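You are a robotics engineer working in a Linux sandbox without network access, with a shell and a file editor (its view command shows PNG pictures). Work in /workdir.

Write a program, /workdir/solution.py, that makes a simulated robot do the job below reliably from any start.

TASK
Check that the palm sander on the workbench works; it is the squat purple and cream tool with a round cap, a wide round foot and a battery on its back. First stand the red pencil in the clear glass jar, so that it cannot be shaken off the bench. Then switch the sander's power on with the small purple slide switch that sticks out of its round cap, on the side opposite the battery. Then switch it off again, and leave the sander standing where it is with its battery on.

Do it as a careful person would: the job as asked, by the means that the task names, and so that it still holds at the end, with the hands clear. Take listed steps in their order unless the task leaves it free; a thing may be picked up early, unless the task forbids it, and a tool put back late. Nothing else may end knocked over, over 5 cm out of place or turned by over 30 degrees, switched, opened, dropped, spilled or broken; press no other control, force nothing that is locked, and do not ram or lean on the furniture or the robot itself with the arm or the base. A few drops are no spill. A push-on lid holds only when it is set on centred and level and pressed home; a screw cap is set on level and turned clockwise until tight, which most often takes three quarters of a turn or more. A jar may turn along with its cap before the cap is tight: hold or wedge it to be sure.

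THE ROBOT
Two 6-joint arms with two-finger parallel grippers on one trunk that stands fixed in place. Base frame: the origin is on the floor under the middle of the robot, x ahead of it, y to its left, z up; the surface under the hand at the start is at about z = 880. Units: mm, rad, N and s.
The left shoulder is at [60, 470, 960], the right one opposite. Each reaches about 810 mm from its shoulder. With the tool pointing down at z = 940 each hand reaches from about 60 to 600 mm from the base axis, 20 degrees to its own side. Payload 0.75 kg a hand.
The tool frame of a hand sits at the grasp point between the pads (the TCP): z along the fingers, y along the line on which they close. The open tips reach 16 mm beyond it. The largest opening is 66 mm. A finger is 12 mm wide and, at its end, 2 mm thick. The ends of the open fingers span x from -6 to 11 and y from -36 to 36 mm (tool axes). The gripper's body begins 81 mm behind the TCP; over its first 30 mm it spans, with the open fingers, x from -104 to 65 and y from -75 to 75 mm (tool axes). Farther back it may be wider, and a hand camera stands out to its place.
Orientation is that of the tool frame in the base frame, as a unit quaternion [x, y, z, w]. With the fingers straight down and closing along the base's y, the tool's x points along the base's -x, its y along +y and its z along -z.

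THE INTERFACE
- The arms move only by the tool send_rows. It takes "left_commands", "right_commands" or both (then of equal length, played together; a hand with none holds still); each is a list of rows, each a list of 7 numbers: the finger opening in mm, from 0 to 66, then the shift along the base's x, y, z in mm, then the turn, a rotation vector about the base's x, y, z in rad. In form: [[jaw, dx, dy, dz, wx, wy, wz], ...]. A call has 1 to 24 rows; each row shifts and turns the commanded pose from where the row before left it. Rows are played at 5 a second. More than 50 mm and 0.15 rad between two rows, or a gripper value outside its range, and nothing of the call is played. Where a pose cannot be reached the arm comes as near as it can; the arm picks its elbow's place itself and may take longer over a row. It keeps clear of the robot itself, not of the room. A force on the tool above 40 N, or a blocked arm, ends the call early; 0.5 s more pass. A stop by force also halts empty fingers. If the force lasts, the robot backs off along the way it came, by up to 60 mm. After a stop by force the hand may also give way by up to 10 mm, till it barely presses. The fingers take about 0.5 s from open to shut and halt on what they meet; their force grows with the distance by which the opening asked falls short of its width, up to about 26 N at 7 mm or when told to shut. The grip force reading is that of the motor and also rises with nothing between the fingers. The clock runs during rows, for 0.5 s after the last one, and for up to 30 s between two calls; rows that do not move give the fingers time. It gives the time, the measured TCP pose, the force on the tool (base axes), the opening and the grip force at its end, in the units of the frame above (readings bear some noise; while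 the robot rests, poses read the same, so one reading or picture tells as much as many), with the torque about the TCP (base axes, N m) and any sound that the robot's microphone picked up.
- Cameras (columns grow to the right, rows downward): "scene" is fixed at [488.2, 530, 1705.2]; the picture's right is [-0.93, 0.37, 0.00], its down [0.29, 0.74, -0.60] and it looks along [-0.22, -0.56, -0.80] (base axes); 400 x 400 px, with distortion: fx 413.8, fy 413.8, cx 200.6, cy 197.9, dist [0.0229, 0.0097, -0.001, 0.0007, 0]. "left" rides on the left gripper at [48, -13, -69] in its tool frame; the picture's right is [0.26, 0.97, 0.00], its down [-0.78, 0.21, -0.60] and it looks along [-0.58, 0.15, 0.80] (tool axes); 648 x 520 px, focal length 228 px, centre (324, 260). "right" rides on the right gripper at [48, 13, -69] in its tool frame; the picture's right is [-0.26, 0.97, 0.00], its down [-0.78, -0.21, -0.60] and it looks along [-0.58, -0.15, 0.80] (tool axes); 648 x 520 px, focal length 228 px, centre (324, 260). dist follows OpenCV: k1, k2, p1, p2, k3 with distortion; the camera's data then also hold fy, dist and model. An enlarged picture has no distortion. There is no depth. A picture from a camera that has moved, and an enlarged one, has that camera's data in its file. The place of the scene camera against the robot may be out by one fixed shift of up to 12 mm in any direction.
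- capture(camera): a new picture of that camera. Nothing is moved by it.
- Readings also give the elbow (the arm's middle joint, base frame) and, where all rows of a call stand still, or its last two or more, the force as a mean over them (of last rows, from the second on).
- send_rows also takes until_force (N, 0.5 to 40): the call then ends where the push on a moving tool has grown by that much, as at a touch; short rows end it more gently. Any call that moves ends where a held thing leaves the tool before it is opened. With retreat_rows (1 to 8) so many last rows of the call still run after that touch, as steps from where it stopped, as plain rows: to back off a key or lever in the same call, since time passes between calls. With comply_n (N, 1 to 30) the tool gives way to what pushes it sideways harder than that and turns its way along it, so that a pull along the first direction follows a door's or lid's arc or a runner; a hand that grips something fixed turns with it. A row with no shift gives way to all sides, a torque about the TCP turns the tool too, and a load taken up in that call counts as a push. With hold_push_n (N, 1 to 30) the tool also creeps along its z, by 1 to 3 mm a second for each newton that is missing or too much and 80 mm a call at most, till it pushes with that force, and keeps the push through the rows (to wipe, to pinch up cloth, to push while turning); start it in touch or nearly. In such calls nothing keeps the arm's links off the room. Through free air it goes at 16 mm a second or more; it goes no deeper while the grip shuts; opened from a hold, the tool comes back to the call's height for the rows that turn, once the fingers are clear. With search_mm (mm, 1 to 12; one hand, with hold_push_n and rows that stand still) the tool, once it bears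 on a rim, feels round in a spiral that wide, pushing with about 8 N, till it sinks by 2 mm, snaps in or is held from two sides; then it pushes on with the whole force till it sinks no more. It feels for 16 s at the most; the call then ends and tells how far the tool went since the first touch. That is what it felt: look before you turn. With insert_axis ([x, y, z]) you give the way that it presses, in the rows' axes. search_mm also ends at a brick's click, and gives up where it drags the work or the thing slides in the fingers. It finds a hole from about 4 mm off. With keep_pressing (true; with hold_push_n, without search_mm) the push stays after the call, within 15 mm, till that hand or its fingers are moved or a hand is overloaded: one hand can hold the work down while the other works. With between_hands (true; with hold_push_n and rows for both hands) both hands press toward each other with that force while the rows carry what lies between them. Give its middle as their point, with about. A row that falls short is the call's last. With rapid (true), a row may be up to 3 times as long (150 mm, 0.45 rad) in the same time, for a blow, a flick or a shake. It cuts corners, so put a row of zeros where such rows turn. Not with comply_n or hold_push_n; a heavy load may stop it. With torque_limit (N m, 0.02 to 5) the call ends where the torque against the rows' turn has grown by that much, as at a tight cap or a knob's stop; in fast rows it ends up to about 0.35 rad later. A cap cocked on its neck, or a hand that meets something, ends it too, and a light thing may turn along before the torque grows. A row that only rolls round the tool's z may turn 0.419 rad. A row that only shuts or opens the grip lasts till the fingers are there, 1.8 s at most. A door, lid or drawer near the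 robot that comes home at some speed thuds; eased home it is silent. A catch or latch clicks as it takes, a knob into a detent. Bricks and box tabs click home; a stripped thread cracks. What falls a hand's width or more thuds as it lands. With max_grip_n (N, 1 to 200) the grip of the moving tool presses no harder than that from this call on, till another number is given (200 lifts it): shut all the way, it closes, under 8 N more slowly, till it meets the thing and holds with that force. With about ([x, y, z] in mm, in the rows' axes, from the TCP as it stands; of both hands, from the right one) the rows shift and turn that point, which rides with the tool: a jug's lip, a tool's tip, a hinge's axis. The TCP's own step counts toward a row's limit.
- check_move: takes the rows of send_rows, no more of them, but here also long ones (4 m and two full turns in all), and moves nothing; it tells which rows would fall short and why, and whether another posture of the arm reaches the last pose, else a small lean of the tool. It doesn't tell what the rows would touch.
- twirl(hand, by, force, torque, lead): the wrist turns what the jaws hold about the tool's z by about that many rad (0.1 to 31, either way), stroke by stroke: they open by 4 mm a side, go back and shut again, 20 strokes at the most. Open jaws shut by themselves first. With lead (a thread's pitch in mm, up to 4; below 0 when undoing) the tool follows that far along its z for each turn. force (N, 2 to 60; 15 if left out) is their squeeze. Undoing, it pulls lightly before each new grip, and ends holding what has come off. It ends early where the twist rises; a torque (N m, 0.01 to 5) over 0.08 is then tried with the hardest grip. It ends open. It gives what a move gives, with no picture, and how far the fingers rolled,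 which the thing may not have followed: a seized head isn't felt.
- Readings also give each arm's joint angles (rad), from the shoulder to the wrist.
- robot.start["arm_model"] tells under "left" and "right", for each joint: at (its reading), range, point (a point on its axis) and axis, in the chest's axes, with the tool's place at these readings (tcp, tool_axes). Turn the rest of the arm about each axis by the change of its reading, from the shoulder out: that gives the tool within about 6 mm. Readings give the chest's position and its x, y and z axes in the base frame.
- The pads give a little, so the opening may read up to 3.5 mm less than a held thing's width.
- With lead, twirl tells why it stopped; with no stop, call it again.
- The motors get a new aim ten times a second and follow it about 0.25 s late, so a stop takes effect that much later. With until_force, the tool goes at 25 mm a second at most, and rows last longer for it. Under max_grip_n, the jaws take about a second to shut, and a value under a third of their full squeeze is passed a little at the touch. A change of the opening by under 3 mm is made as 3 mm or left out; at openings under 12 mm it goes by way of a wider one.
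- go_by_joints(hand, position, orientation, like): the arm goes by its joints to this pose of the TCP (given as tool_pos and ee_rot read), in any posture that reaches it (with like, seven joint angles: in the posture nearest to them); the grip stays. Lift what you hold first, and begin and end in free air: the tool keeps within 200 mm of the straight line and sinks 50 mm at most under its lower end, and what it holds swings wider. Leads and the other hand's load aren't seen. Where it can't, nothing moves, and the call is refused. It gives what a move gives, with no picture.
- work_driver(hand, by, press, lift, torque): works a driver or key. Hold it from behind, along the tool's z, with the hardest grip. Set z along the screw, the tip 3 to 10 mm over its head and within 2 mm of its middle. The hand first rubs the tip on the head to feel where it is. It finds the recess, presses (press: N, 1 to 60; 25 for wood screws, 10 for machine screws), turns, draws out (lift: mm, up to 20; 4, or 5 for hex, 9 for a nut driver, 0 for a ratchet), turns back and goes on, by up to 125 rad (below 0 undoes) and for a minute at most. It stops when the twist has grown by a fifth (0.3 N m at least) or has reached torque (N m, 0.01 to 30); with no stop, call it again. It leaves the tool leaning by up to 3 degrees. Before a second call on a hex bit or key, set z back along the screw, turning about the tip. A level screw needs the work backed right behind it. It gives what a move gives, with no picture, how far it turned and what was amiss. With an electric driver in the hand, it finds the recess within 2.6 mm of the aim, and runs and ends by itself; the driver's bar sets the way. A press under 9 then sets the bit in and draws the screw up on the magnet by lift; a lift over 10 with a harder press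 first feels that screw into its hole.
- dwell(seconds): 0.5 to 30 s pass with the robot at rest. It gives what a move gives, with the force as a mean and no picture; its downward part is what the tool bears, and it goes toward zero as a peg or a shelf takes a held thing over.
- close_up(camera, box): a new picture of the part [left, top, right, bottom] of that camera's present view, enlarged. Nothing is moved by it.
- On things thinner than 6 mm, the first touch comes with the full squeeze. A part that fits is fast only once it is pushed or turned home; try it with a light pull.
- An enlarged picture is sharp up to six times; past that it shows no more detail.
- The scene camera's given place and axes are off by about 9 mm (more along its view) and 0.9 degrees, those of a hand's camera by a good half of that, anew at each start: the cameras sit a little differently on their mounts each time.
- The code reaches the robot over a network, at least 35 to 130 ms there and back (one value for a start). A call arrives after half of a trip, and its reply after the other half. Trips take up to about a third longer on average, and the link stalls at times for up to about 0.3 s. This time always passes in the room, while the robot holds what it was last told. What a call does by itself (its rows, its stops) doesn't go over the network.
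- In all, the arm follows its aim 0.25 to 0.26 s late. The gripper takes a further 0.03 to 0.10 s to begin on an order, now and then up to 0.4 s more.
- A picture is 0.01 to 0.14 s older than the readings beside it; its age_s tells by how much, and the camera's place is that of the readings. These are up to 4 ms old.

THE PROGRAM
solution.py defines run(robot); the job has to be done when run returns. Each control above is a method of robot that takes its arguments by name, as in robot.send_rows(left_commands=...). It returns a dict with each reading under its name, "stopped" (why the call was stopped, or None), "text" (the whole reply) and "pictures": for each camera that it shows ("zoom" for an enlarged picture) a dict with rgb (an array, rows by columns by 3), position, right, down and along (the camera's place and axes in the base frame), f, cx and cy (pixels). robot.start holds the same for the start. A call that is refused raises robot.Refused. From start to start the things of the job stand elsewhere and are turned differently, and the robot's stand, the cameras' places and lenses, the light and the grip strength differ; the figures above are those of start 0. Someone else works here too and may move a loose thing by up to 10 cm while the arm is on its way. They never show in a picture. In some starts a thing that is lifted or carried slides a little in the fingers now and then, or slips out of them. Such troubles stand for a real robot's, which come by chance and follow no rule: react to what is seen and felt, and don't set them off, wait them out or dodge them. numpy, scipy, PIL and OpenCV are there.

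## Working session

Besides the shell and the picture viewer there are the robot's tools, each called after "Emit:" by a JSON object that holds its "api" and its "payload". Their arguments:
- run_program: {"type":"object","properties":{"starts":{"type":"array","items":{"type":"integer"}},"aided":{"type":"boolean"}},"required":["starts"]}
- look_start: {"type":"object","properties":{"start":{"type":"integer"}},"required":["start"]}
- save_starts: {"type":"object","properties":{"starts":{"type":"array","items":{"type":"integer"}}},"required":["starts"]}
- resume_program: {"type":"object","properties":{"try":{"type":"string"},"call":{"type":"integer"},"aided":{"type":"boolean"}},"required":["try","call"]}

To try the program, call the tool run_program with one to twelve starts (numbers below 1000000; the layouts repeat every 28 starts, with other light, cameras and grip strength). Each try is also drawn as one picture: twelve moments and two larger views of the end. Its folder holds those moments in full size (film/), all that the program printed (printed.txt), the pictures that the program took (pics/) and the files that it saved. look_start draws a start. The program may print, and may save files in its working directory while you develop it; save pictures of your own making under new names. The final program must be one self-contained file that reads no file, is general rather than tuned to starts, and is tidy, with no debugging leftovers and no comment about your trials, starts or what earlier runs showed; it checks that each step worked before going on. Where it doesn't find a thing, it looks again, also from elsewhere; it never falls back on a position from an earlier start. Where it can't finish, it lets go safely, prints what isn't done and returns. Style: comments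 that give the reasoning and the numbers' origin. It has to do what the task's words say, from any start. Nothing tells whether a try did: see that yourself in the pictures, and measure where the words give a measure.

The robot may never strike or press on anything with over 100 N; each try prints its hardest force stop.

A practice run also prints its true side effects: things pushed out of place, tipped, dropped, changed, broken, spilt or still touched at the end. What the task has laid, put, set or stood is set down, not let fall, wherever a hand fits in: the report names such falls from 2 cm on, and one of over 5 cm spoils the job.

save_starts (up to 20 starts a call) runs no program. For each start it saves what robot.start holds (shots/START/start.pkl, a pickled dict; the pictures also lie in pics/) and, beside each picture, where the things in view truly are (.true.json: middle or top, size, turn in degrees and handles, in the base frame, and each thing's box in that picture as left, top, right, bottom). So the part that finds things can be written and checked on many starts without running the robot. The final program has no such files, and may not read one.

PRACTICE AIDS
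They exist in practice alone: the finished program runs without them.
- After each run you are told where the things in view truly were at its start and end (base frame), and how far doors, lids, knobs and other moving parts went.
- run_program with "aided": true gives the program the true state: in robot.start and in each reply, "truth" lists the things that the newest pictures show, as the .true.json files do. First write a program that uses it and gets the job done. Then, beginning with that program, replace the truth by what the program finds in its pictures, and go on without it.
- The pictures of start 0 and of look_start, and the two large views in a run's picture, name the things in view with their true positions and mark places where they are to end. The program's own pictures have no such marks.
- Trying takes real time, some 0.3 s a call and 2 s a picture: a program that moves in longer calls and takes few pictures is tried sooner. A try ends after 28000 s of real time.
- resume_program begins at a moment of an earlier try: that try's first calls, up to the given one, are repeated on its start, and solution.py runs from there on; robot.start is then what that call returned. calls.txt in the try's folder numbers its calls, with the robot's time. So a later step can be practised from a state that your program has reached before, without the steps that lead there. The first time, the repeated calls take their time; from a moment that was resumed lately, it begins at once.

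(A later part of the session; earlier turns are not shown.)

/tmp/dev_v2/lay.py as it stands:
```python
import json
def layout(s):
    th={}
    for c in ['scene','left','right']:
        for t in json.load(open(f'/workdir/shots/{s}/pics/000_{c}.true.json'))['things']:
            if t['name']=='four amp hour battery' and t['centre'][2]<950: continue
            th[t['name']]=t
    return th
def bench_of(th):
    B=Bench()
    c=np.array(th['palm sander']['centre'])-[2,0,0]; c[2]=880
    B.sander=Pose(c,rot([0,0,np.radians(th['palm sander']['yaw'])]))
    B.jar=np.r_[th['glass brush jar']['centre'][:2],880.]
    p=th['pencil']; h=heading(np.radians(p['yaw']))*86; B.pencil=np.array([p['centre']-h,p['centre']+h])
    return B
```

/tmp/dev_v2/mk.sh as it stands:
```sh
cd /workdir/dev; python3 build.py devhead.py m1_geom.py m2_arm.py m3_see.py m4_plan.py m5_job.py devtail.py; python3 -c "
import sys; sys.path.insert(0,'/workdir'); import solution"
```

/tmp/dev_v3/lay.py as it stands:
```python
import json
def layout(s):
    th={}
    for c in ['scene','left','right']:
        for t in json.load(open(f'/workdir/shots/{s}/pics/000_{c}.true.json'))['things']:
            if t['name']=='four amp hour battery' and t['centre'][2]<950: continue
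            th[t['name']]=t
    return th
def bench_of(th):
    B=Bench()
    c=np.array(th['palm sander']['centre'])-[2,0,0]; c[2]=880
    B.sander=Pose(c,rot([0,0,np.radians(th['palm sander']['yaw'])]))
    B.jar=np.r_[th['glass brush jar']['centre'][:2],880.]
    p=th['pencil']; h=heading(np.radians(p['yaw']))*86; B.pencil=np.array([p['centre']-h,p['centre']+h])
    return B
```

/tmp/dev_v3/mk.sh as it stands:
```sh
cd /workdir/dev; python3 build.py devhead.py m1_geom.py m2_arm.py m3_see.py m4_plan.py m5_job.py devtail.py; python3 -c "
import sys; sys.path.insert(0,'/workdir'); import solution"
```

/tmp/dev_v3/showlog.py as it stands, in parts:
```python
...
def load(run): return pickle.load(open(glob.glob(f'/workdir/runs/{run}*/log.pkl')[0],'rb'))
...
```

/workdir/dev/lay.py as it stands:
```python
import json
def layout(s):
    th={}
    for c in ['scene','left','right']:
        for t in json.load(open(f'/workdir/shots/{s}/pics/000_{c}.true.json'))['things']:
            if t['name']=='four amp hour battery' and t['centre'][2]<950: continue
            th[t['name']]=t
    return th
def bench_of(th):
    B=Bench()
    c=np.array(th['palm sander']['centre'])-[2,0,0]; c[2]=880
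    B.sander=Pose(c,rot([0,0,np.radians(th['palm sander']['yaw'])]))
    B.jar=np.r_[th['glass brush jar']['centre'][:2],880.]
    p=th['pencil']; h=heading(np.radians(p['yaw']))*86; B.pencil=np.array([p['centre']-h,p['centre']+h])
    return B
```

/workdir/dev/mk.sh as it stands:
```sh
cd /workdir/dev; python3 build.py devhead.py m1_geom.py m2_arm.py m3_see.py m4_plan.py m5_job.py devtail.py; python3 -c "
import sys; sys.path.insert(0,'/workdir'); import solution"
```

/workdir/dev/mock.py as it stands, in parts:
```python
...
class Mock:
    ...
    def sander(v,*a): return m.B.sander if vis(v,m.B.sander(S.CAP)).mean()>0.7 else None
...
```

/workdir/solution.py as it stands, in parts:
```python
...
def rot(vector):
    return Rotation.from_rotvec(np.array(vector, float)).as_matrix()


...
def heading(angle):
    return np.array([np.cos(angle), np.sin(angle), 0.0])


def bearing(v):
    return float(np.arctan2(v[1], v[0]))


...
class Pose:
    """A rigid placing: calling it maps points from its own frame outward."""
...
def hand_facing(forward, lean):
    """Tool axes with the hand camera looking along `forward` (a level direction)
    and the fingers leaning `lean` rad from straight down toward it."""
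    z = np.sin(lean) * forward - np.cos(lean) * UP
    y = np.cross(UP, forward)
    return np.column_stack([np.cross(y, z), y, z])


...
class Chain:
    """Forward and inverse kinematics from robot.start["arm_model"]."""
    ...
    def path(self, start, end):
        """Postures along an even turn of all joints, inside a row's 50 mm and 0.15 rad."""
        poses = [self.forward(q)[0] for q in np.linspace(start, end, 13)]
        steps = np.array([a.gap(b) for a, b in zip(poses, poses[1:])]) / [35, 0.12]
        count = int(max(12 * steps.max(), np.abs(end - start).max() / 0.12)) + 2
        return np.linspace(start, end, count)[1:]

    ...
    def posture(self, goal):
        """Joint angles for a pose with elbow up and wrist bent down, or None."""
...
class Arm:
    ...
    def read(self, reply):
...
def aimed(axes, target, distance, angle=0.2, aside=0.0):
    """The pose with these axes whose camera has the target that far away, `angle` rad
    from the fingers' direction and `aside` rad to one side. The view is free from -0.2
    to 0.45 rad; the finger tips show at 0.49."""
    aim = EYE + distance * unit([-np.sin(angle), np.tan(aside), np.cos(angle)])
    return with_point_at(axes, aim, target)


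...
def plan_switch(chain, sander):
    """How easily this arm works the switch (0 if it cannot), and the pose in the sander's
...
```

Emit:
{"api": "run_program", "payload": {"starts": [151,152,153,154,155,156,157,158,159,160,162,170]}}

```text
start 151: the program ran to its end; ended at 127 s after 91 calls; force stops 0; side effects: none; picture: runs/023_start151/film.png
truly, at the start (base frame, mm): pencil middle [437.0, 103.0, 884.0], turned 99.0 degrees; glass brush jar middle [513.0, 271.0, 934.0], turned -40.0 degrees; sander switch middle [545.0, -75.0, 1002.0], slid to 0.0 (shut 0.0, open 9.0); four amp hour battery middle [550.0, 45.0, 972.0], turned -90.0 degrees; palm sander middle [552.0, -30.0, 951.0], turned -90.0 degrees; medium sanding disc middle [550.0, -30.0, 881.0], turned -90.0 degrees
truly, at the end (base frame, mm): pencil middle [513.0, 274.0, 970.0], turned 128.0 degrees; glass brush jar middle [513.0, 271.0, 934.0], turned -40.0 degrees
truly, parts that move: sander switch slides from 0 (shut) to 9 (open) mm: 0 at the start, 0 to 0 on the way, 0 at the end; left workbench drawer slides from 0 (shut) to 380 (open) mm: 0 at the start, 0 to 0 on the way, 0 at the end; fourth cleat screw slides from 0 (shut) to 8 (open) mm: 8 at the start, 8 to 8 on the way, 8 at the end; middle workbench drawer slides from 0 (shut) to 380 (open) mm: 0 at the start, 0 to 0 on the way, 0 at the end; purple driver trigger slides from 0 (shut) to 8 (open) mm: -0 at the start, -0 to -0 on the way, -0 at the end; purple driver bit turns from 0 (shut) to 360 (open) degrees: -0 at the start, -0 to -0 on the way, -0 at the end; third cleat screw slides from 0 (shut) to 8 (open) mm: 8 at the start, 8 to 8 on the way, 8 at the end; second cleat screw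 slides from 0 (shut) to 8 (open) mm: 8 at the start, 8 to 8 on the way, 8 at the end
Setback: the sander is not found again.
Setback: the sander is not found again.
Setback: the sander is not found again.
Setback: the sander is not found again.
Setback: the sander is not found again.
Setback: the sander is not found again.
Setback: the sander is not found again.
Setback: the sander is not found again.
Setback: the sander is not found again.
Setback: the sander is not found again.
Not done: switch the sander on; switch the sander off (the sander is not found again).

start 152: the program ran to its end; ended at 186 s after 142 calls; force stops 0; side effects: none; picture: runs/023_start152/film.png
truly, at the start (base frame, mm): pencil middle [321.0, 253.0, 884.0], turned -54.0 degrees; glass brush jar middle [395.0, 90.0, 934.0], turned -18.0 degrees; sander switch middle [395.0, -125.0, 1002.0], slid to 0.0 (shut 0.0, open 9.0); four amp hour battery middle [400.0, -5.0, 972.0], turned -90.0 degrees; palm sander middle [402.0, -80.0, 951.0], turned -90.0 degrees; medium sanding disc middle [400.0, -80.0, 881.0], turned -90.0 degrees; third cleat screw middle [542.0, 134.0, 909.0], slid to 8.0 (shut 0.0, open 8.0); second cleat screw middle [542.0, 186.0, 909.0], slid to 8.0 (shut 0.0, open 8.0); pine cleat middle [542.0, 160.0, 894.0], turned -90.0 degrees; purple driver bit middle [555.0, -184.0, 909.0], turned to -0.0 degrees (shut 0.0, open 360.0); purple driver trigger middle [611.0, -136.0, 911.0], slid to -0.0 (shut 0.0, open 8.0)
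truly, at the end (base frame, mm): pencil middle [411.0, 103.0, 968.0], turned -143.0 degrees; glass brush jar middle [395.0, 90.0, 934.0], turned -18.0 degrees; sander switch middle [396.0, -125.0, 1002.0], slid to 0.0 (shut 0.0, open 9.0); sanding block middle [560.0, -507.0, 895.0], turned -6.0 degrees; pencilled plywood panel middle [580.0, -350.0, 889.0], turned -92.0 degrees; coarse sanding disc middle [580.0, 365.0, 881.0], turned -95.0 degrees; palm sander middle [402.0, -80.0, 951.0], turned -90.0 degrees; second cleat screw middle [542.0, 186.0, 909.0], slid to 8.0 (shut 0.0, open 8.0)
truly, parts that move: sander switch slides from 0 (shut) to 9 (open) mm: 0 at the start, 0 to 9 on the way, 0 at the end; third cleat screw slides from 0 (shut) to 8 (open) mm: 8 at the start, 8 to 8 on the way, 8 at the end; second cleat screw slides from 0 (shut) to 8 (open) mm: 8 at the start, 8 to 8 on the way, 8 at the end; purple driver bit turns from 0 (shut) to 360 (open) degrees: -0 at the start, -0 to -0 on the way, -0 at the end; purple driver trigger slides from 0 (shut) to 8 (open) mm: -0 at the start, -0 to -0 on the way, -0 at the end; fourth cleat screw slides from 0 (shut) to 8 (open) mm: 8 at the start, 8 to 8 on the way, 8 at the end; left workbench drawer slides from 0 (shut) to 380 (open) mm: 0 at the start, 0 to 0 on the way, 0 at the end; middle workbench drawer slides from 0 (shut) to 380 (open) mm: 0 at the start, 0 to 0 on the way, 0 at the end

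start 153: the program ran to its end; ended at 179 s after 140 calls; force stops 0; side effects: none; picture: runs/023_start153/film.png
truly, at the start (base frame, mm): pencil middle [314.0, 102.0, 884.0], turned -104.0 degrees; glass brush jar middle [431.0, 154.0, 934.0], turned 76.0 degrees; sander switch middle [446.0, -175.0, 1002.0], slid to 0.0 (shut 0.0, open 9.0); four amp hour battery middle [450.0, -55.0, 972.0], turned -90.0 degrees; palm sander middle [452.0, -130.0, 951.0], turned -90.0 degrees; medium sanding disc middle [450.0, -130.0, 881.0], turned -90.0 degrees; thick pine board middle [640.0, 540.0, 897.0], turned -87.0 degrees; purple driver bit middle [605.0, -234.0, 909.0], turned to -0.0 degrees (shut 0.0, open 360.0)
truly, at the end (base frame, mm): pencil middle [444.0, 139.0, 968.0], turned -50.0 degrees; glass brush jar middle [431.0, 154.0, 934.0], turned 76.0 degrees; sander switch middle [444.0, -176.0, 1002.0], slid to 0.1 (shut 0.0, open 9.0); palm sander middle [451.0, -131.0, 951.0], turned -91.0 degrees
truly, parts that move: sander switch slides from 0 (shut) to 9 (open) mm: 0 at the start, 0 to 9 on the way, 0.1 at the end; purple driver bit turns from 0 (shut) to 360 (open) degrees: -0 at the start, -0 to -0 on the way, -0 at the end; second cleat screw slides from 0 (shut) to 8 (open) mm: 8 at the start, 8 to 8 on the way, 8 at the end; third cleat screw slides from 0 (shut) to 8 (open) mm: 8 at the start, 8 to 8 on the way, 8 at the end; fourth cleat screw slides from 0 (shut) to 8 (open) mm: 8 at the start, 8 to 8 on the way, 8 at the end; left workbench drawer slides from 0 (shut) to 380 (open) mm: 0 at the start, 0 to 0 on the way, 0 at the end; middle workbench drawer slides from 0 (shut) to 380 (open) mm: 0 at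 the start, 0 to 0 on the way, 0 at the end; purple driver trigger slides from 0 (shut) to 8 (open) mm: -0 at the start, -0 to -0 on the way, -0 at the end

start 154: the program ran to its end; ended at 194 s after 153 calls; force stops 0; side effects: none; picture: runs/023_start154/film.png
truly, at the start (base frame, mm): pencil middle [278.0, 190.0, 884.0], turned 90.0 degrees; glass brush jar middle [382.0, 155.0, 934.0], turned 78.0 degrees; sander switch middle [395.0, -125.0, 1002.0], slid to 0.0 (shut 0.0, open 9.0); palm sander middle [402.0, -80.0, 951.0], turned -90.0 degrees; four amp hour battery middle [400.0, -5.0, 972.0], turned -90.0 degrees; medium sanding disc middle [400.0, -80.0, 881.0], turned -90.0 degrees; purple driver bit middle [555.0, -184.0, 909.0], turned to -0.0 degrees (shut 0.0, open 360.0); purple driver trigger middle [611.0, -136.0, 911.0], slid to -0.0 (shut 0.0, open 8.0); thick pine board middle [590.0, 590.0, 897.0], turned -87.0 degrees; coarse sanding disc middle [580.0, 365.0, 881.0], turned -95.0 degrees; impact driver middle [636.0, -126.0, 915.0], turned -90.0 degrees; pencilled plywood panel middle [580.0, -350.0, 889.0], turned -92.0 degrees
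truly, at the end (base frame, mm): pencil middle [380.0, 175.0, 968.0], turned 97.0 degrees; glass brush jar middle [382.0, 155.0, 934.0], turned 78.0 degrees; sander switch middle [394.0, -126.0, 1002.0], slid to 0.1 (shut 0.0, open 9.0); sanding block middle [560.0, -507.0, 895.0], turned -6.0 degrees; first cleat screw middle [542.0, 238.0, 909.0], slid to 8.0 (shut 0.0, open 8.0); pencilled plywood panel middle [580.0, -350.0, 889.0], turned -92.0 degrees; coarse sanding disc middle [580.0, 365.0, 881.0], turned -95.0 degrees; palm sander middle [401.0, -81.0, 951.0], turned -90.0 degrees; second cleat screw middle [542.0, 186.0, 909.0], slid to 8.0 (shut 0.0, open 8.0)
truly, parts that move: sander switch slides from 0 (shut) to 9 (open) mm: 0 at the start, 0 to 9 on the way, 0.1 at the end; purple driver bit turns from 0 (shut) to 360 (open) degrees: -0 at the start, -0 to -0 on the way, -0 at the end; purple driver trigger slides from 0 (shut) to 8 (open) mm: -0 at the start, -0 to -0 on the way, -0 at the end; third cleat screw slides from 0 (shut) to 8 (open) mm: 8 at the start, 8 to 8 on the way, 8 at the end; fourth cleat screw slides from 0 (shut) to 8 (open) mm: 8 at the start, 8 to 8 on the way, 8 at the end; second cleat screw slides from 0 (shut) to 8 (open) mm: 8 at the start, 8 to 8 on the way, 8 at the end; left workbench drawer slides from 0 (shut) to 380 (open) mm: 0 at the start, 0 to 0 on the way, 0 at the end; middle workbench drawer slides from 0 (shut) to 380 (open) mm: 0 at the start, 0 to 0 on the way, 0 at the end

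start 155: the program ran to its end; ended at 250 s after 193 calls; force stops 0; side effects: none; picture: runs/023_start155/film.png
truly, at the start (base frame, mm): pencil middle [311.0, 182.0, 884.0], turned 95.0 degrees; glass brush jar middle [400.0, 141.0, 934.0], turned -98.0 degrees; sander switch middle [396.0, -125.0, 1002.0], slid to 0.0 (shut 0.0, open 9.0); four amp hour battery middle [400.0, -5.0, 972.0], turned -90.0 degrees; palm sander middle [402.0, -80.0, 951.0], turned -90.0 degrees; medium sanding disc middle [400.0, -80.0, 881.0], turned -90.0 degrees; purple driver bit middle [555.0, -184.0, 909.0], turned to -0.0 degrees (shut 0.0, open 360.0); third cleat screw middle [542.0, 134.0, 909.0], slid to 8.0 (shut 0.0, open 8.0); fourth cleat screw middle [542.0, 82.0, 909.0], slid to 8.0 (shut 0.0, open 8.0); pine cleat middle [542.0, 160.0, 894.0], turned -90.0 degrees; purple driver trigger middle [611.0, -136.0, 911.0], slid to -0.0 (shut 0.0, open 8.0); impact driver middle [636.0, -126.0, 915.0], turned -90.0 degrees; pencilled plywood panel middle [580.0, -350.0, 889.0], turned -92.0 degrees
truly, at the end (base frame, mm): pencil middle [381.0, 136.0, 968.0], turned -164.0 degrees; glass brush jar middle [400.0, 141.0, 934.0], turned -98.0 degrees; sander switch middle [398.0, -125.0, 1002.0], slid to 0.0 (shut 0.0, open 9.0); sanding block middle [560.0, -507.0, 895.0], turned -6.0 degrees; pencilled plywood panel middle [580.0, -350.0, 889.0], turned -92.0 degrees; first cleat screw middle [542.0, 238.0, 909.0], slid to 8.0 (shut 0.0, open 8.0); coarse sanding disc middle [580.0, 365.0, 881.0], turned -95.0 degrees; palm sander middle [404.0, -80.0, 951.0], turned -89.0 degrees; second cleat screw middle [542.0, 186.0, 909.0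], slid to 8.0 (shut 0.0, open 8.0)
truly, parts that move: sander switch slides from 0 (shut) to 9 (open) mm: 0 at the start, 0 to 9 on the way, 0 at the end; purple driver bit turns from 0 (shut) to 360 (open) degrees: -0 at the start, -0 to -0 on the way, -0 at the end; third cleat screw slides from 0 (shut) to 8 (open) mm: 8 at the start, 8 to 8 on the way, 8 at the end; fourth cleat screw slides from 0 (shut) to 8 (open) mm: 8 at the start, 8 to 8 on the way, 8 at the end; purple driver trigger slides from 0 (shut) to 8 (open) mm: -0 at the start, -0 to -0 on the way, -0 at the end; second cleat screw slides from 0 (shut) to 8 (open) mm: 8 at the start, 8 to 8 on the way, 8 at the end; first cleat screw slides from 0 (shut) to 8 (open) mm: 8 at the start, 8 to 8 on the way, 8 at the end; left workbench drawer slides from 0 (shut) to 380 (open) mm: 0 at the start, 0 to 0 on the way, 0 at the end
Setback: the left hand did not arrive: stopped in row 7 (left hand): the held thing left the tool; the commanded pose is now the measured one.

start 156: the program ran to its end; ended at 182 s after 152 calls; force stops 0; side effects: none; picture: runs/023_start156/film.png
truly, at the start (base frame, mm): pencil middle [361.0, 186.0, 884.0], turned 79.0 degrees; glass brush jar middle [457.0, 117.0, 934.0], turned 21.0 degrees; sander switch middle [496.0, -125.0, 1002.0], slid to 0.0 (shut 0.0, open 9.0); palm sander middle [502.0, -80.0, 951.0], turned -90.0 degrees; four amp hour battery middle [500.0, -5.0, 972.0], turned -90.0 degrees; medium sanding disc middle [500.0, -80.0, 881.0], turned -90.0 degrees
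truly, at the end (base frame, mm): pencil middle [458.0, 118.0, 970.0], turned -41.0 degrees; glass brush jar middle [457.0, 117.0, 934.0], turned 21.0 degrees; sander switch middle [499.0, -126.0, 1002.0], slid to 0.0 (shut 0.0, open 9.0)
truly, parts that move: sander switch slides from 0 (shut) to 9 (open) mm: 0 at the start, 0 to 9 on the way, 0 at the end; second cleat screw slides from 0 (shut) to 8 (open) mm: 8 at the start, 8 to 8 on the way, 8 at the end; first cleat screw slides from 0 (shut) to 8 (open) mm: 8 at the start, 8 to 8 on the way, 8 at the end; third cleat screw slides from 0 (shut) to 8 (open) mm: 8 at the start, 8 to 8 on the way, 8 at the end; left workbench drawer slides from 0 (shut) to 380 (open) mm: 0 at the start, 0 to 0 on the way, 0 at the end; middle workbench drawer slides from 0 (shut) to 380 (open) mm: 0 at the start, 0 to 0 on the way, 0 at the end; purple driver trigger slides from 0 (shut) to 8 (open) mm: -0 at the start, -0 to -0 on the way, -0 at the end; purple driver bit turns from 0 (shut) to 360 (open) degrees: -0 at the start, -0 to -0 on the way, -0 at the end

start 157: the program ran to its end; ended at 178 s after 134 calls; force stops 0; side effects: none; picture: runs/023_start157/film.png
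truly, at the start (base frame, mm): pencil middle [370.0, 232.0, 884.0], turned -123.0 degrees; glass brush jar middle [383.0, 101.0, 934.0], turned -83.0 degrees; sander switch middle [396.0, -125.0, 1002.0], slid to 0.0 (shut 0.0, open 9.0); four amp hour battery middle [400.0, -5.0, 972.0], turned -90.0 degrees; palm sander middle [402.0, -80.0, 951.0], turned -90.0 degrees; medium sanding disc middle [400.0, -80.0, 881.0], turned -90.0 degrees; purple driver bit middle [555.0, -184.0, 909.0], turned to -0.0 degrees (shut 0.0, open 360.0); pine cleat middle [542.0, 160.0, 894.0], turned -90.0 degrees; purple driver trigger middle [611.0, -136.0, 911.0], slid to -0.0 (shut 0.0, open 8.0)
truly, at the end (base frame, mm): pencil middle [391.0, 95.0, 961.0], turned 141.0 degrees; glass brush jar middle [383.0, 101.0, 934.0], turned -83.0 degrees; sander switch middle [397.0, -125.0, 1002.0], slid to 0.1 (shut 0.0, open 9.0); sanding block middle [560.0, -507.0, 895.0], turned -6.0 degrees; first cleat screw middle [542.0, 238.0, 909.0], slid to 8.0 (shut 0.0, open 8.0); pencilled plywood panel middle [580.0, -350.0, 889.0], turned -92.0 degrees; coarse sanding disc middle [580.0, 365.0, 881.0], turned -95.0 degrees; palm sander middle [403.0, -80.0, 951.0], turned -90.0 degrees; second cleat screw middle [542.0, 186.0, 909.0], slid to 8.0 (shut 0.0, open 8.0)
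truly, parts that move: sander switch slides from 0 (shut) to 9 (open) mm: 0 at the start, 0 to 9 on the way, 0.1 at the end; purple driver bit turns from 0 (shut) to 360 (open) degrees: -0 at the start, -0 to -0 on the way, -0 at the end; purple driver trigger slides from 0 (shut) to 8 (open) mm: -0 at the start, -0 to -0 on the way, -0 at the end; third cleat screw slides from 0 (shut) to 8 (open) mm: 8 at the start, 8 to 8 on the way, 8 at the end; second cleat screw slides from 0 (shut) to 8 (open) mm: 8 at the start, 8 to 8 on the way, 8 at the end; fourth cleat screw slides from 0 (shut) to 8 (open) mm: 8 at the start, 8 to 8 on the way, 8 at the end; left workbench drawer slides from 0 (shut) to 380 (open) mm: 0 at the start, 0 to 0 on the way, 0 at the end; first cleat screw slides from 0 (shut) to 8 (open) mm: 8 at the start, 8 to 8 on the way, 8 at the end

start 158: the program ran to its end; ended at 181 s after 129 calls; force stops 0; side effects: none; picture: runs/023_start158/film.png
truly, at the start (base frame, mm): pencil middle [315.0, 196.0, 884.0], turned -114.0 degrees; glass brush jar middle [421.0, 163.0, 934.0], turned 146.0 degrees; sander switch middle [445.0, -175.0, 1002.0], slid to 0.0 (shut 0.0, open 9.0); palm sander middle [452.0, -130.0, 951.0], turned -90.0 degrees; four amp hour battery middle [450.0, -55.0, 972.0], turned -90.0 degrees; medium sanding disc middle [450.0, -130.0, 881.0], turned -90.0 degrees; purple driver bit middle [604.0, -234.0, 909.0], turned to -0.0 degrees (shut 0.0, open 360.0); thick pine board middle [640.0, 540.0, 897.0], turned -87.0 degrees
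truly, at the end (base frame, mm): pencil middle [411.0, 161.0, 961.0], turned 22.0 degrees; glass brush jar middle [421.0, 163.0, 934.0], turned 146.0 degrees; sander switch middle [448.0, -175.0, 1002.0], slid to 0.0 (shut 0.0, open 9.0); palm sander middle [454.0, -130.0, 951.0], turned -88.0 degrees
truly, parts that move: sander switch slides from 0 (shut) to 9 (open) mm: 0 at the start, 0 to 9 on the way, 0 at the end; purple driver bit turns from 0 (shut) to 360 (open) degrees: -0 at the start, -0 to -0 on the way, -0 at the end; second cleat screw slides from 0 (shut) to 8 (open) mm: 8 at the start, 8 to 8 on the way, 8 at the end; first cleat screw slides from 0 (shut) to 8 (open) mm: 8 at the start, 8 to 8 on the way, 8 at the end; third cleat screw slides from 0 (shut) to 8 (open) mm: 8 at the start, 8 to 8 on the way, 8 at the end; fourth cleat screw slides from 0 (shut) to 8 (open) mm: 8 at the start, 8 to 8 on the way, 8 at the end; left workbench drawer slides from 0 (shut) to 380 (open) mm: 0 at the start, 0 to 0 on the way, 0 at the end; middle workbench drawer slides from 0 (shut) to 380 (open) mm: 0 at the start, 0 to 0 on the way, 0 at the end

start 159: the program ran to its end; ended at 194 s after 162 calls; force stops 0; side effects: none; picture: runs/023_start159/film.png
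truly, at the start (base frame, mm): pencil middle [442.0, 199.0, 884.0], turned 36.0 degrees; glass brush jar middle [481.0, 363.0, 934.0], turned -25.0 degrees; sander switch middle [446.0, 25.0, 1002.0], slid to 0.0 (shut 0.0, open 9.0); four amp hour battery middle [450.0, 145.0, 972.0], turned -90.0 degrees; palm sander middle [452.0, 70.0, 951.0], turned -90.0 degrees; medium sanding disc middle [450.0, 70.0, 881.0], turned -90.0 degrees; steel parts dish middle [625.0, -485.0, 901.0], turned -90.0 degrees; pine cleat middle [592.0, 310.0, 894.0], turned -90.0 degrees; sanding block middle [610.0, -357.0, 895.0], turned -6.0 degrees
truly, at the end (base frame, mm): pencil middle [490.0, 347.0, 967.0], turned 124.0 degrees; glass brush jar middle [481.0, 363.0, 934.0], turned -25.0 degrees; sander switch middle [446.0, 25.0, 1002.0], slid to 0.0 (shut 0.0, open 9.0); four amp hour battery middle [450.0, 145.0, 972.0], turned -90.0 degrees; first cleat screw middle [592.0, 388.0, 909.0], slid to 8.0 (shut 0.0, open 8.0); second cleat screw middle [592.0, 336.0, 909.0], slid to 8.0 (shut 0.0, open 8.0); third cleat screw middle [592.0, 284.0, 909.0], slid to 8.0 (shut 0.0, open 8.0); pine cleat middle [592.0, 310.0, 894.0], turned -90.0 degrees; sanding block middle [610.0, -357.0, 895.0], turned -6.0 degrees
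truly, parts that move: sander switch slides from 0 (shut) to 9 (open) mm: 0 at the start, 0 to 9 on the way, 0 at the end; fourth cleat screw slides from 0 (shut) to 8 (open) mm: 8 at the start, 8 to 8 on the way, 8 at the end; left workbench drawer slides from 0 (shut) to 380 (open) mm: 0 at the start, 0 to 0 on the way, 0 at the end; purple driver bit turns from 0 (shut) to 360 (open) degrees: -0 at the start, -0 to -0 on the way, -0 at the end; purple driver trigger slides from 0 (shut) to 8 (open) mm: -0 at the start, -0 to -0 on the way, -0 at the end; middle workbench drawer slides from 0 (shut) to 380 (open) mm: 0 at the start, 0 to 0 on the way, 0 at the end; second cleat screw slides from 0 (shut) to 8 (open) mm: 8 at the start, 8 to 8 on the way, 8 at the end; first cleat screw slides from 0 (shut) to 8 (open) mm: 8 at the start, 8 to 8 on the way, 8 at the end

start 160: the program ran to its end; ended at 209 s after 166 calls; force stops 0; side effects: none; picture: runs/023_start160/film.png
truly, at the start (base frame, mm): pencil middle [269.0, 217.0, 884.0], turned 62.0 degrees; glass brush jar middle [389.0, 267.0, 934.0], turned -89.0 degrees; four amp hour battery middle [400.0, 45.0, 972.0], turned -90.0 degrees; palm sander middle [402.0, -30.0, 951.0], turned -90.0 degrees; pine cleat middle [542.0, 210.0, 894.0], turned -90.0 degrees; sanding block middle [560.0, -457.0, 895.0], turned -6.0 degrees; medium sanding disc middle [400.0, -30.0, 881.0], turned -90.0 degrees; steel parts dish middle [575.0, -585.0, 901.0], turned -90.0 degrees; pencilled plywood panel middle [580.0, -300.0, 889.0], turned -92.0 degrees; four amp hour battery middle [629.0, 38.0, 917.0], turned -90.0 degrees
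truly, at the end (base frame, mm): pencil middle [397.0, 284.0, 967.0], turned -128.0 degrees; glass brush jar middle [389.0, 267.0, 934.0], turned -89.0 degrees; sander switch middle [395.0, -75.0, 1002.0], slid to 0.0 (shut 0.0, open 9.0); sanding block middle [560.0, -457.0, 895.0], turned -6.0 degrees; first cleat screw middle [542.0, 288.0, 909.0], slid to 8.0 (shut 0.0, open 8.0); second cleat screw middle [542.0, 236.0, 909.0], slid to 8.0 (shut 0.0, open 8.0); coarse sanding disc middle [580.0, 415.0, 881.0], turned -95.0 degrees; pencilled plywood panel middle [580.0, -300.0, 889.0], turned -92.0 degrees; steel parts dish middle [575.0, -585.0, 901.0], turned -90.0 degrees; pine cleat middle [542.0, 210.0, 894.0], turned -90.0 degrees
truly, parts that move: sander switch slides from 0 (shut) to 9 (open) mm: 0 at the start, 0 to 9 on the way, 0 at the end; third cleat screw slides from 0 (shut) to 8 (open) mm: 8 at the start, 8 to 8 on the way, 8 at the end; fourth cleat screw slides from 0 (shut) to 8 (open) mm: 8 at the start, 8 to 8 on the way, 8 at the end; second cleat screw slides from 0 (shut) to 8 (open) mm: 8 at the start, 8 to 8 on the way, 8 at the end; first cleat screw slides from 0 (shut) to 8 (open) mm: 8 at the start, 8 to 8 on the way, 8 at the end; left workbench drawer slides from 0 (shut) to 380 (open) mm: 0 at the start, 0 to 0 on the way, 0 at the end; middle workbench drawer slides from 0 (shut) to 380 (open) mm: 0 at the start, 0 to 0 on the way, 0 at the end; purple driver bit turns from 0 (shut) to 360 (open) degrees: -0 at the start, -0 to -0 on the way, -0 at the end
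Setback: the pencil is no longer where it lay.

start 162: the program ran to its end; ended at 161 s after 134 calls; force stops 0; side effects: none; picture: runs/023_start162/film.png
truly, at the start (base frame, mm): pencil middle [359.0, 186.0, 884.0], turned -126.0 degrees; glass brush jar middle [499.0, 91.0, 934.0], turned 96.0 degrees; sander switch middle [446.0, -125.0, 1002.0], slid to 0.0 (shut 0.0, open 9.0); palm sander middle [452.0, -80.0, 951.0], turned -90.0 degrees; four amp hour battery middle [450.0, -5.0, 972.0], turned -90.0 degrees; medium sanding disc middle [450.0, -80.0, 881.0], turned -90.0 degrees; purple driver bit middle [605.0, -184.0, 909.0], turned to -0.0 degrees (shut 0.0, open 360.0); purple driver trigger middle [661.0, -136.0, 911.0], slid to -0.0 (shut 0.0, open 8.0)
truly, at the end (base frame, mm): pencil middle [496.0, 81.0, 961.0], turned 63.0 degrees; glass brush jar middle [499.0, 91.0, 934.0], turned 96.0 degrees; sander switch middle [447.0, -125.0, 1002.0], slid to 0.0 (shut 0.0, open 9.0); sanding block middle [610.0, -507.0, 895.0], turned -6.0 degrees
truly, parts that move: sander switch slides from 0 (shut) to 9 (open) mm: 0 at the start, 0 to 9 on the way, 0 at the end; purple driver bit turns from 0 (shut) to 360 (open) degrees: -0 at the start, -0 to -0 on the way, -0 at the end; purple driver trigger slides from 0 (shut) to 8 (open) mm: -0 at the start, -0 to -0 on the way, -0 at the end; third cleat screw slides from 0 (shut) to 8 (open) mm: 8 at the start, 8 to 8 on the way, 8 at the end; fourth cleat screw slides from 0 (shut) to 8 (open) mm: 8 at the start, 8 to 8 on the way, 8 at the end; left workbench drawer slides from 0 (shut) to 380 (open) mm: 0 at the start, 0 to 0 on the way, 0 at the end; middle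 workbench drawer slides from 0 (shut) to 380 (open) mm: 0 at the start, 0 to 0 on the way, 0 at the end; second cleat screw slides from 0 (shut) to 8 (open) mm: 8 at the start, 8 to 8 on the way, 8 at the end

start 170: the program ran to its end; ended at 154 s after 127 calls; force stops 0; side effects: none; picture: runs/023_start170/film.png
truly, at the start (base frame, mm): pencil middle [336.0, 248.0, 884.0], turned 168.0 degrees; glass brush jar middle [383.0, 84.0, 934.0], turned -15.0 degrees; sander switch middle [395.0, -125.0, 1002.0], slid to 0.0 (shut 0.0, open 9.0); four amp hour battery middle [400.0, -5.0, 972.0], turned -90.0 degrees; palm sander middle [402.0, -80.0, 951.0], turned -90.0 degrees; medium sanding disc middle [400.0, -80.0, 881.0], turned -90.0 degrees; pine cleat middle [542.0, 160.0, 894.0], turned -90.0 degrees; purple driver bit middle [555.0, -184.0, 909.0], turned to -0.0 degrees (shut 0.0, open 360.0); purple driver trigger middle [611.0, -136.0, 911.0], slid to -0.0 (shut 0.0, open 8.0)
truly, at the end (base frame, mm): pencil middle [398.0, 97.0, 968.0], turned -139.0 degrees; glass brush jar middle [383.0, 84.0, 934.0], turned -15.0 degrees; sander switch middle [396.0, -125.0, 1002.0], slid to 0.0 (shut 0.0, open 9.0); sanding block middle [560.0, -507.0, 895.0], turned -6.0 degrees; first cleat screw middle [542.0, 238.0, 909.0], slid to 8.0 (shut 0.0, open 8.0); pencilled plywood panel middle [580.0, -350.0, 889.0], turned -92.0 degrees; coarse sanding disc middle [580.0, 365.0, 881.0], turned -95.0 degrees; palm sander middle [403.0, -80.0, 951.0], turned -90.0 degrees; second cleat screw middle [542.0, 186.0, 909.0], slid to 8.0 (shut 0.0, open 8.0)
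truly, parts that move: sander switch slides from 0 (shut) to 9 (open) mm: 0 at the start, 0 to 9 on the way, 0 at the end; purple driver bit turns from 0 (shut) to 360 (open) degrees: -0 at the start, -0 to -0 on the way, -0 at the end; purple driver trigger slides from 0 (shut) to 8 (open) mm: -0 at the start, -0 to -0 on the way, -0 at the end; second cleat screw slides from 0 (shut) to 8 (open) mm: 8 at the start, 8 to 8 on the way, 8 at the end; third cleat screw slides from 0 (shut) to 8 (open) mm: 8 at the start, 8 to 8 on the way, 8 at the end; fourth cleat screw slides from 0 (shut) to 8 (open) mm: 8 at the start, 8 to 8 on the way, 8 at the end; left workbench drawer slides from 0 (shut) to 380 (open) mm: 0 at the start, 0 to 0 on the way, 0 at the end; middle workbench drawer slides from 0 (shut) to 380 (open) mm: 0 at the start, 0 to 0 on the way, 0 at the end
```

```bash
cd /workdir/dev; sh mk.sh; tail -12 ../runs/023_start151/calls.txt; ls ../runs/023_start151/pics | grep png | tr '\n' ' '; grep -n "sander\|survey\|pinch\|travel right" ../runs/015_start123/notes.txt | cut -c1-150 | tail -32; python3 - <<'E'
import sys,pickle,numpy as np
sys.path.insert(0,'/workdir')
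from solution import *
exec(open('lay.py').read())
print([tuple(bench_of(layout(l)).sander.p[:2].astype(int)) for l in range(28)])
start=pickle.load(open('/workdir/shots/11/start.pkl','rb')); chs=[Chain(start,'left'),Chain(start,'right')]
for x in (530,550,560,570,580,600):
  for y in (-60,-30,0):
    s=Pose([x,y,880],rot([0,0,-np.pi/2])); e=[plan_switch(c,s)[0] for c in chs]; c=chs[int(np.argmax(e))]
    toward=bearing(-s.R[:,0])
    ok=[(t,l) for t,l in itertools.product((0,-0.5,0.5,-1.2,1.2,-2,2),(0.25,0.6)) if c.posture(aimed(hand_facing(heading(toward+t),l),s([0,0,70]),330,0.15)) is not None]
    print(x,y,np.round(e,2),ok)
E
```

```text
80 112.5 s send_rows
81 113.5 s send_rows
82 114.5 s send_rows
83 114.5 s close_up
84 117.9 s send_rows
85 118.8 s send_rows
86 119.8 s send_rows
87 120.8 s send_rows
88 120.8 s close_up
89 125.0 s send_rows
90 126.0 s send_rows
91 127.0 s send_rows
000_left.png 000_right.png 000_scene.png 009_zoom.png 010_zoom.png 011_zoom.png 012_zoom.png 016_zoom.png 017_zoom.png 024_zoom.png 027_zoom.png 031_zoom.png 034_zoom.png 039_zoom.png 042_zoom.png 046_zoom.png 049_zoom.png 068_zoom.png 074_zoom.png 077_zoom.png 083_zoom.png 087_zoom.png 092_zoom.png 100_zoom.png 106_zoom.png 172:  look 33 sander far right t 234.60 [ 512.9 -151.2 1162.3] open 66.00
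173:   sander (array([549. , -33.4, 877.3]), array([ -1.2,   0.4, -94.6])) {'fingers': (1.0, array([-0.9,  0.5,  7.8]), array([-0.2,  0.3, -0.7])), 'g
174:travel right [ 547.7 -116.7 1075.4] rise 0 1
177:  look 34 sander right t 238.30 [ 546.4 -117.8 1074. ] open 66.00
178:   sander (array([546.7, -32.9, 876.6]), array([ -1.7,   0.3, -92.1]), 'tip', array([ 79.9,  -0.9, 182. ])) {'share': 0.8}
182:  look 35 sander right t 241.30 [ 543.9  -93.8 1030.2] open 29.90
183:   sander (array([546.6, -32.5, 876.6]), array([ -1.9,   0. , -92.5]), 'tip', array([ 56.5,  -3.1, 138.1])) {'share': 0.85}
189:  look 36 sander right t 246.80 [ 542.   -88.6 1008.3] open 29.90
190:   sander (array([547. , -32.2, 876.8]), array([ -1.9,  -0. , -92.3]), 'tip', array([ 51.6,  -5.5, 115.9])) {'share': 0.85}
196:  look 37 sander right t 252.70 [ 544.   -85.7 1007.2] open 29.90
197:   sander (array([546.7, -32.2, 876.7]), array([ -1.9,  -0. , -92.3]), 'tip', array([ 48.4,  -3.2, 115.1])) {'share': 0.86}
198:pinch 15.00 [ 0.1  1.2 -1.2]
214:  look 38 sander right t 270.10 [ 539.7 -116.3 1071.9] open 66.00
215:   sander (array([553. , -34.4, 876.2]), array([ -1.7,   0.2, -87. ]), 'tip', array([ 76.5, -21.1, 179.6])) {'share': 0.81}
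217:  look 39 sander right t 270.10 [ 539.7 -116.3 1071.9] open 66.00
218:   sander (array([552.9, -34.4, 876.1]), array([ -1.7,   0.2, -87. ]), 'tip', array([ 76.5, -21. , 179.7])) {'share': 0.8}
221:travel right [ 491.1 -165.1 1157.7] rise 0 1
225:  look 40 sander far right t 276.50 [ 493.2 -163.6 1159.7] open 66.00
226:   sander (array([555.5, -34.5, 876.8]), array([ -1.1,   0.5, -87.2])) {'guess': [0.65, 0.36], 'share': 0.83}
227:travel right [ 565.5 -121.3 1073.3] rise 0 1
230:  look 41 sander right t 280.90 [ 565.8 -120.6 1076.1] open 66.00
231:   sander (array([547.6, -34.7, 875.3]), array([ -2.9,   0.4, -86.8]), 'tip', array([ 79.3,   6.3, 188.6])) {'share': 0.74}
237:  look 42 sander right t 286.60 [ 561.   -97.3 1026.6] open 29.90
238:   sander (array([548.8, -32.5, 875.5]), array([ -2.6,   0.4, -89. ]), 'tip', array([ 56.3,   5.3, 139.1])) {'share': 0.8}
241:  look 43 sander right t 288.80 [ 559.2  -90.6 1011.8] open 29.90
242:   sander (array([548.7, -32.1, 875.7]), array([ -2.6,   0.4, -89.3]), 'tip', array([ 49.4,   5. , 124.3])) {'share': 0.8}
248:  look 44 sander right t 294.50 [ 558.6  -87.6 1007.6] open 29.90
249:   sander (array([548.9, -31.8, 876. ]), array([ -2.6,   0.4, -89.7]), 'tip', array([ 46.6,   4.9, 119.9])) {'share': 0.8}
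250:pinch 15.00 [-0.4  0.3  2.3]
263:  look 45 sander right t 309.60 [ 560.5 -117.8 1075. ] open 66.00
264:   sander (array([546.2, -34.4, 875.4]), array([ -2.7,   0.4, -88.2]), 'tip', array([ 76.4,   5.1, 187.1])) {'share': 0.73}
268:travel right [ 279.9 -423.  1180. ] rise 0 1
[(450, -30), (450, -80), (400, -80), (400, -130), (450, -80), (450, -30), (400, -30), (400, -30), (450, -130), (400, -80), (450, -30), (550, -30), (400, -80), (450, -130), (400, -80), (400, -80), (500, -80), (400, -80), (450, -130), (450, 70), (400, -30), (450, 70), (450, -80), (400, -80), (450, -80), (400, -80), (400, -30), (450, -80)]
530 -60 [0.   0.44] [(-0.5, 0.6), (-1.2, 0.6)]
530 -30 [0.   0.43] [(-0.5, 0.6), (-1.2, 0.6)]
530 0 [0.   0.43] [(-0.5, 0.6), (-1.2, 0.6)]
550 -60 [0.   0.43] [(-0.5, 0.6), (-1.2, 0.6)]
550 -30 [0.   0.42] [(-0.5, 0.6), (-1.2, 0.6)]
550 0 [0.   0.42] [(-0.5, 0.6), (-1.2, 0.6)]
560 -60 [0.   0.42] [(-0.5, 0.6), (-1.2, 0.6)]
560 -30 [0.   0.42] [(-0.5, 0.6), (-1.2, 0.6)]
560 0 [0.   0.38] [(-0.5, 0.6), (-1.2, 0.6)]
570 -60 [0.   0.42] [(-0.5, 0.6), (-1.2, 0.6)]
570 -30 [0.  0.4] [(-0.5, 0.6), (-1.2, 0.6)]
570 0 [0.   0.34] [(-0.5, 0.6), (-1.2, 0.6)]
580 -60 [0.  0.4] [(-0.5, 0.6), (-1.2, 0.6)]
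580 -30 [0.   0.35] [(-0.5, 0.6), (-1.2, 0.6)]
580 0 [0.   0.29] [(-0.5, 0.6), (-1.2, 0.6)]
600 -60 [0.  0.3] [(-0.5, 0.6), (-1.2, 0.6)]
600 -30 [0.   0.25] [(-0.5, 0.6), (-1.2, 0.6)]
600 0 [0.  0.1] []
```

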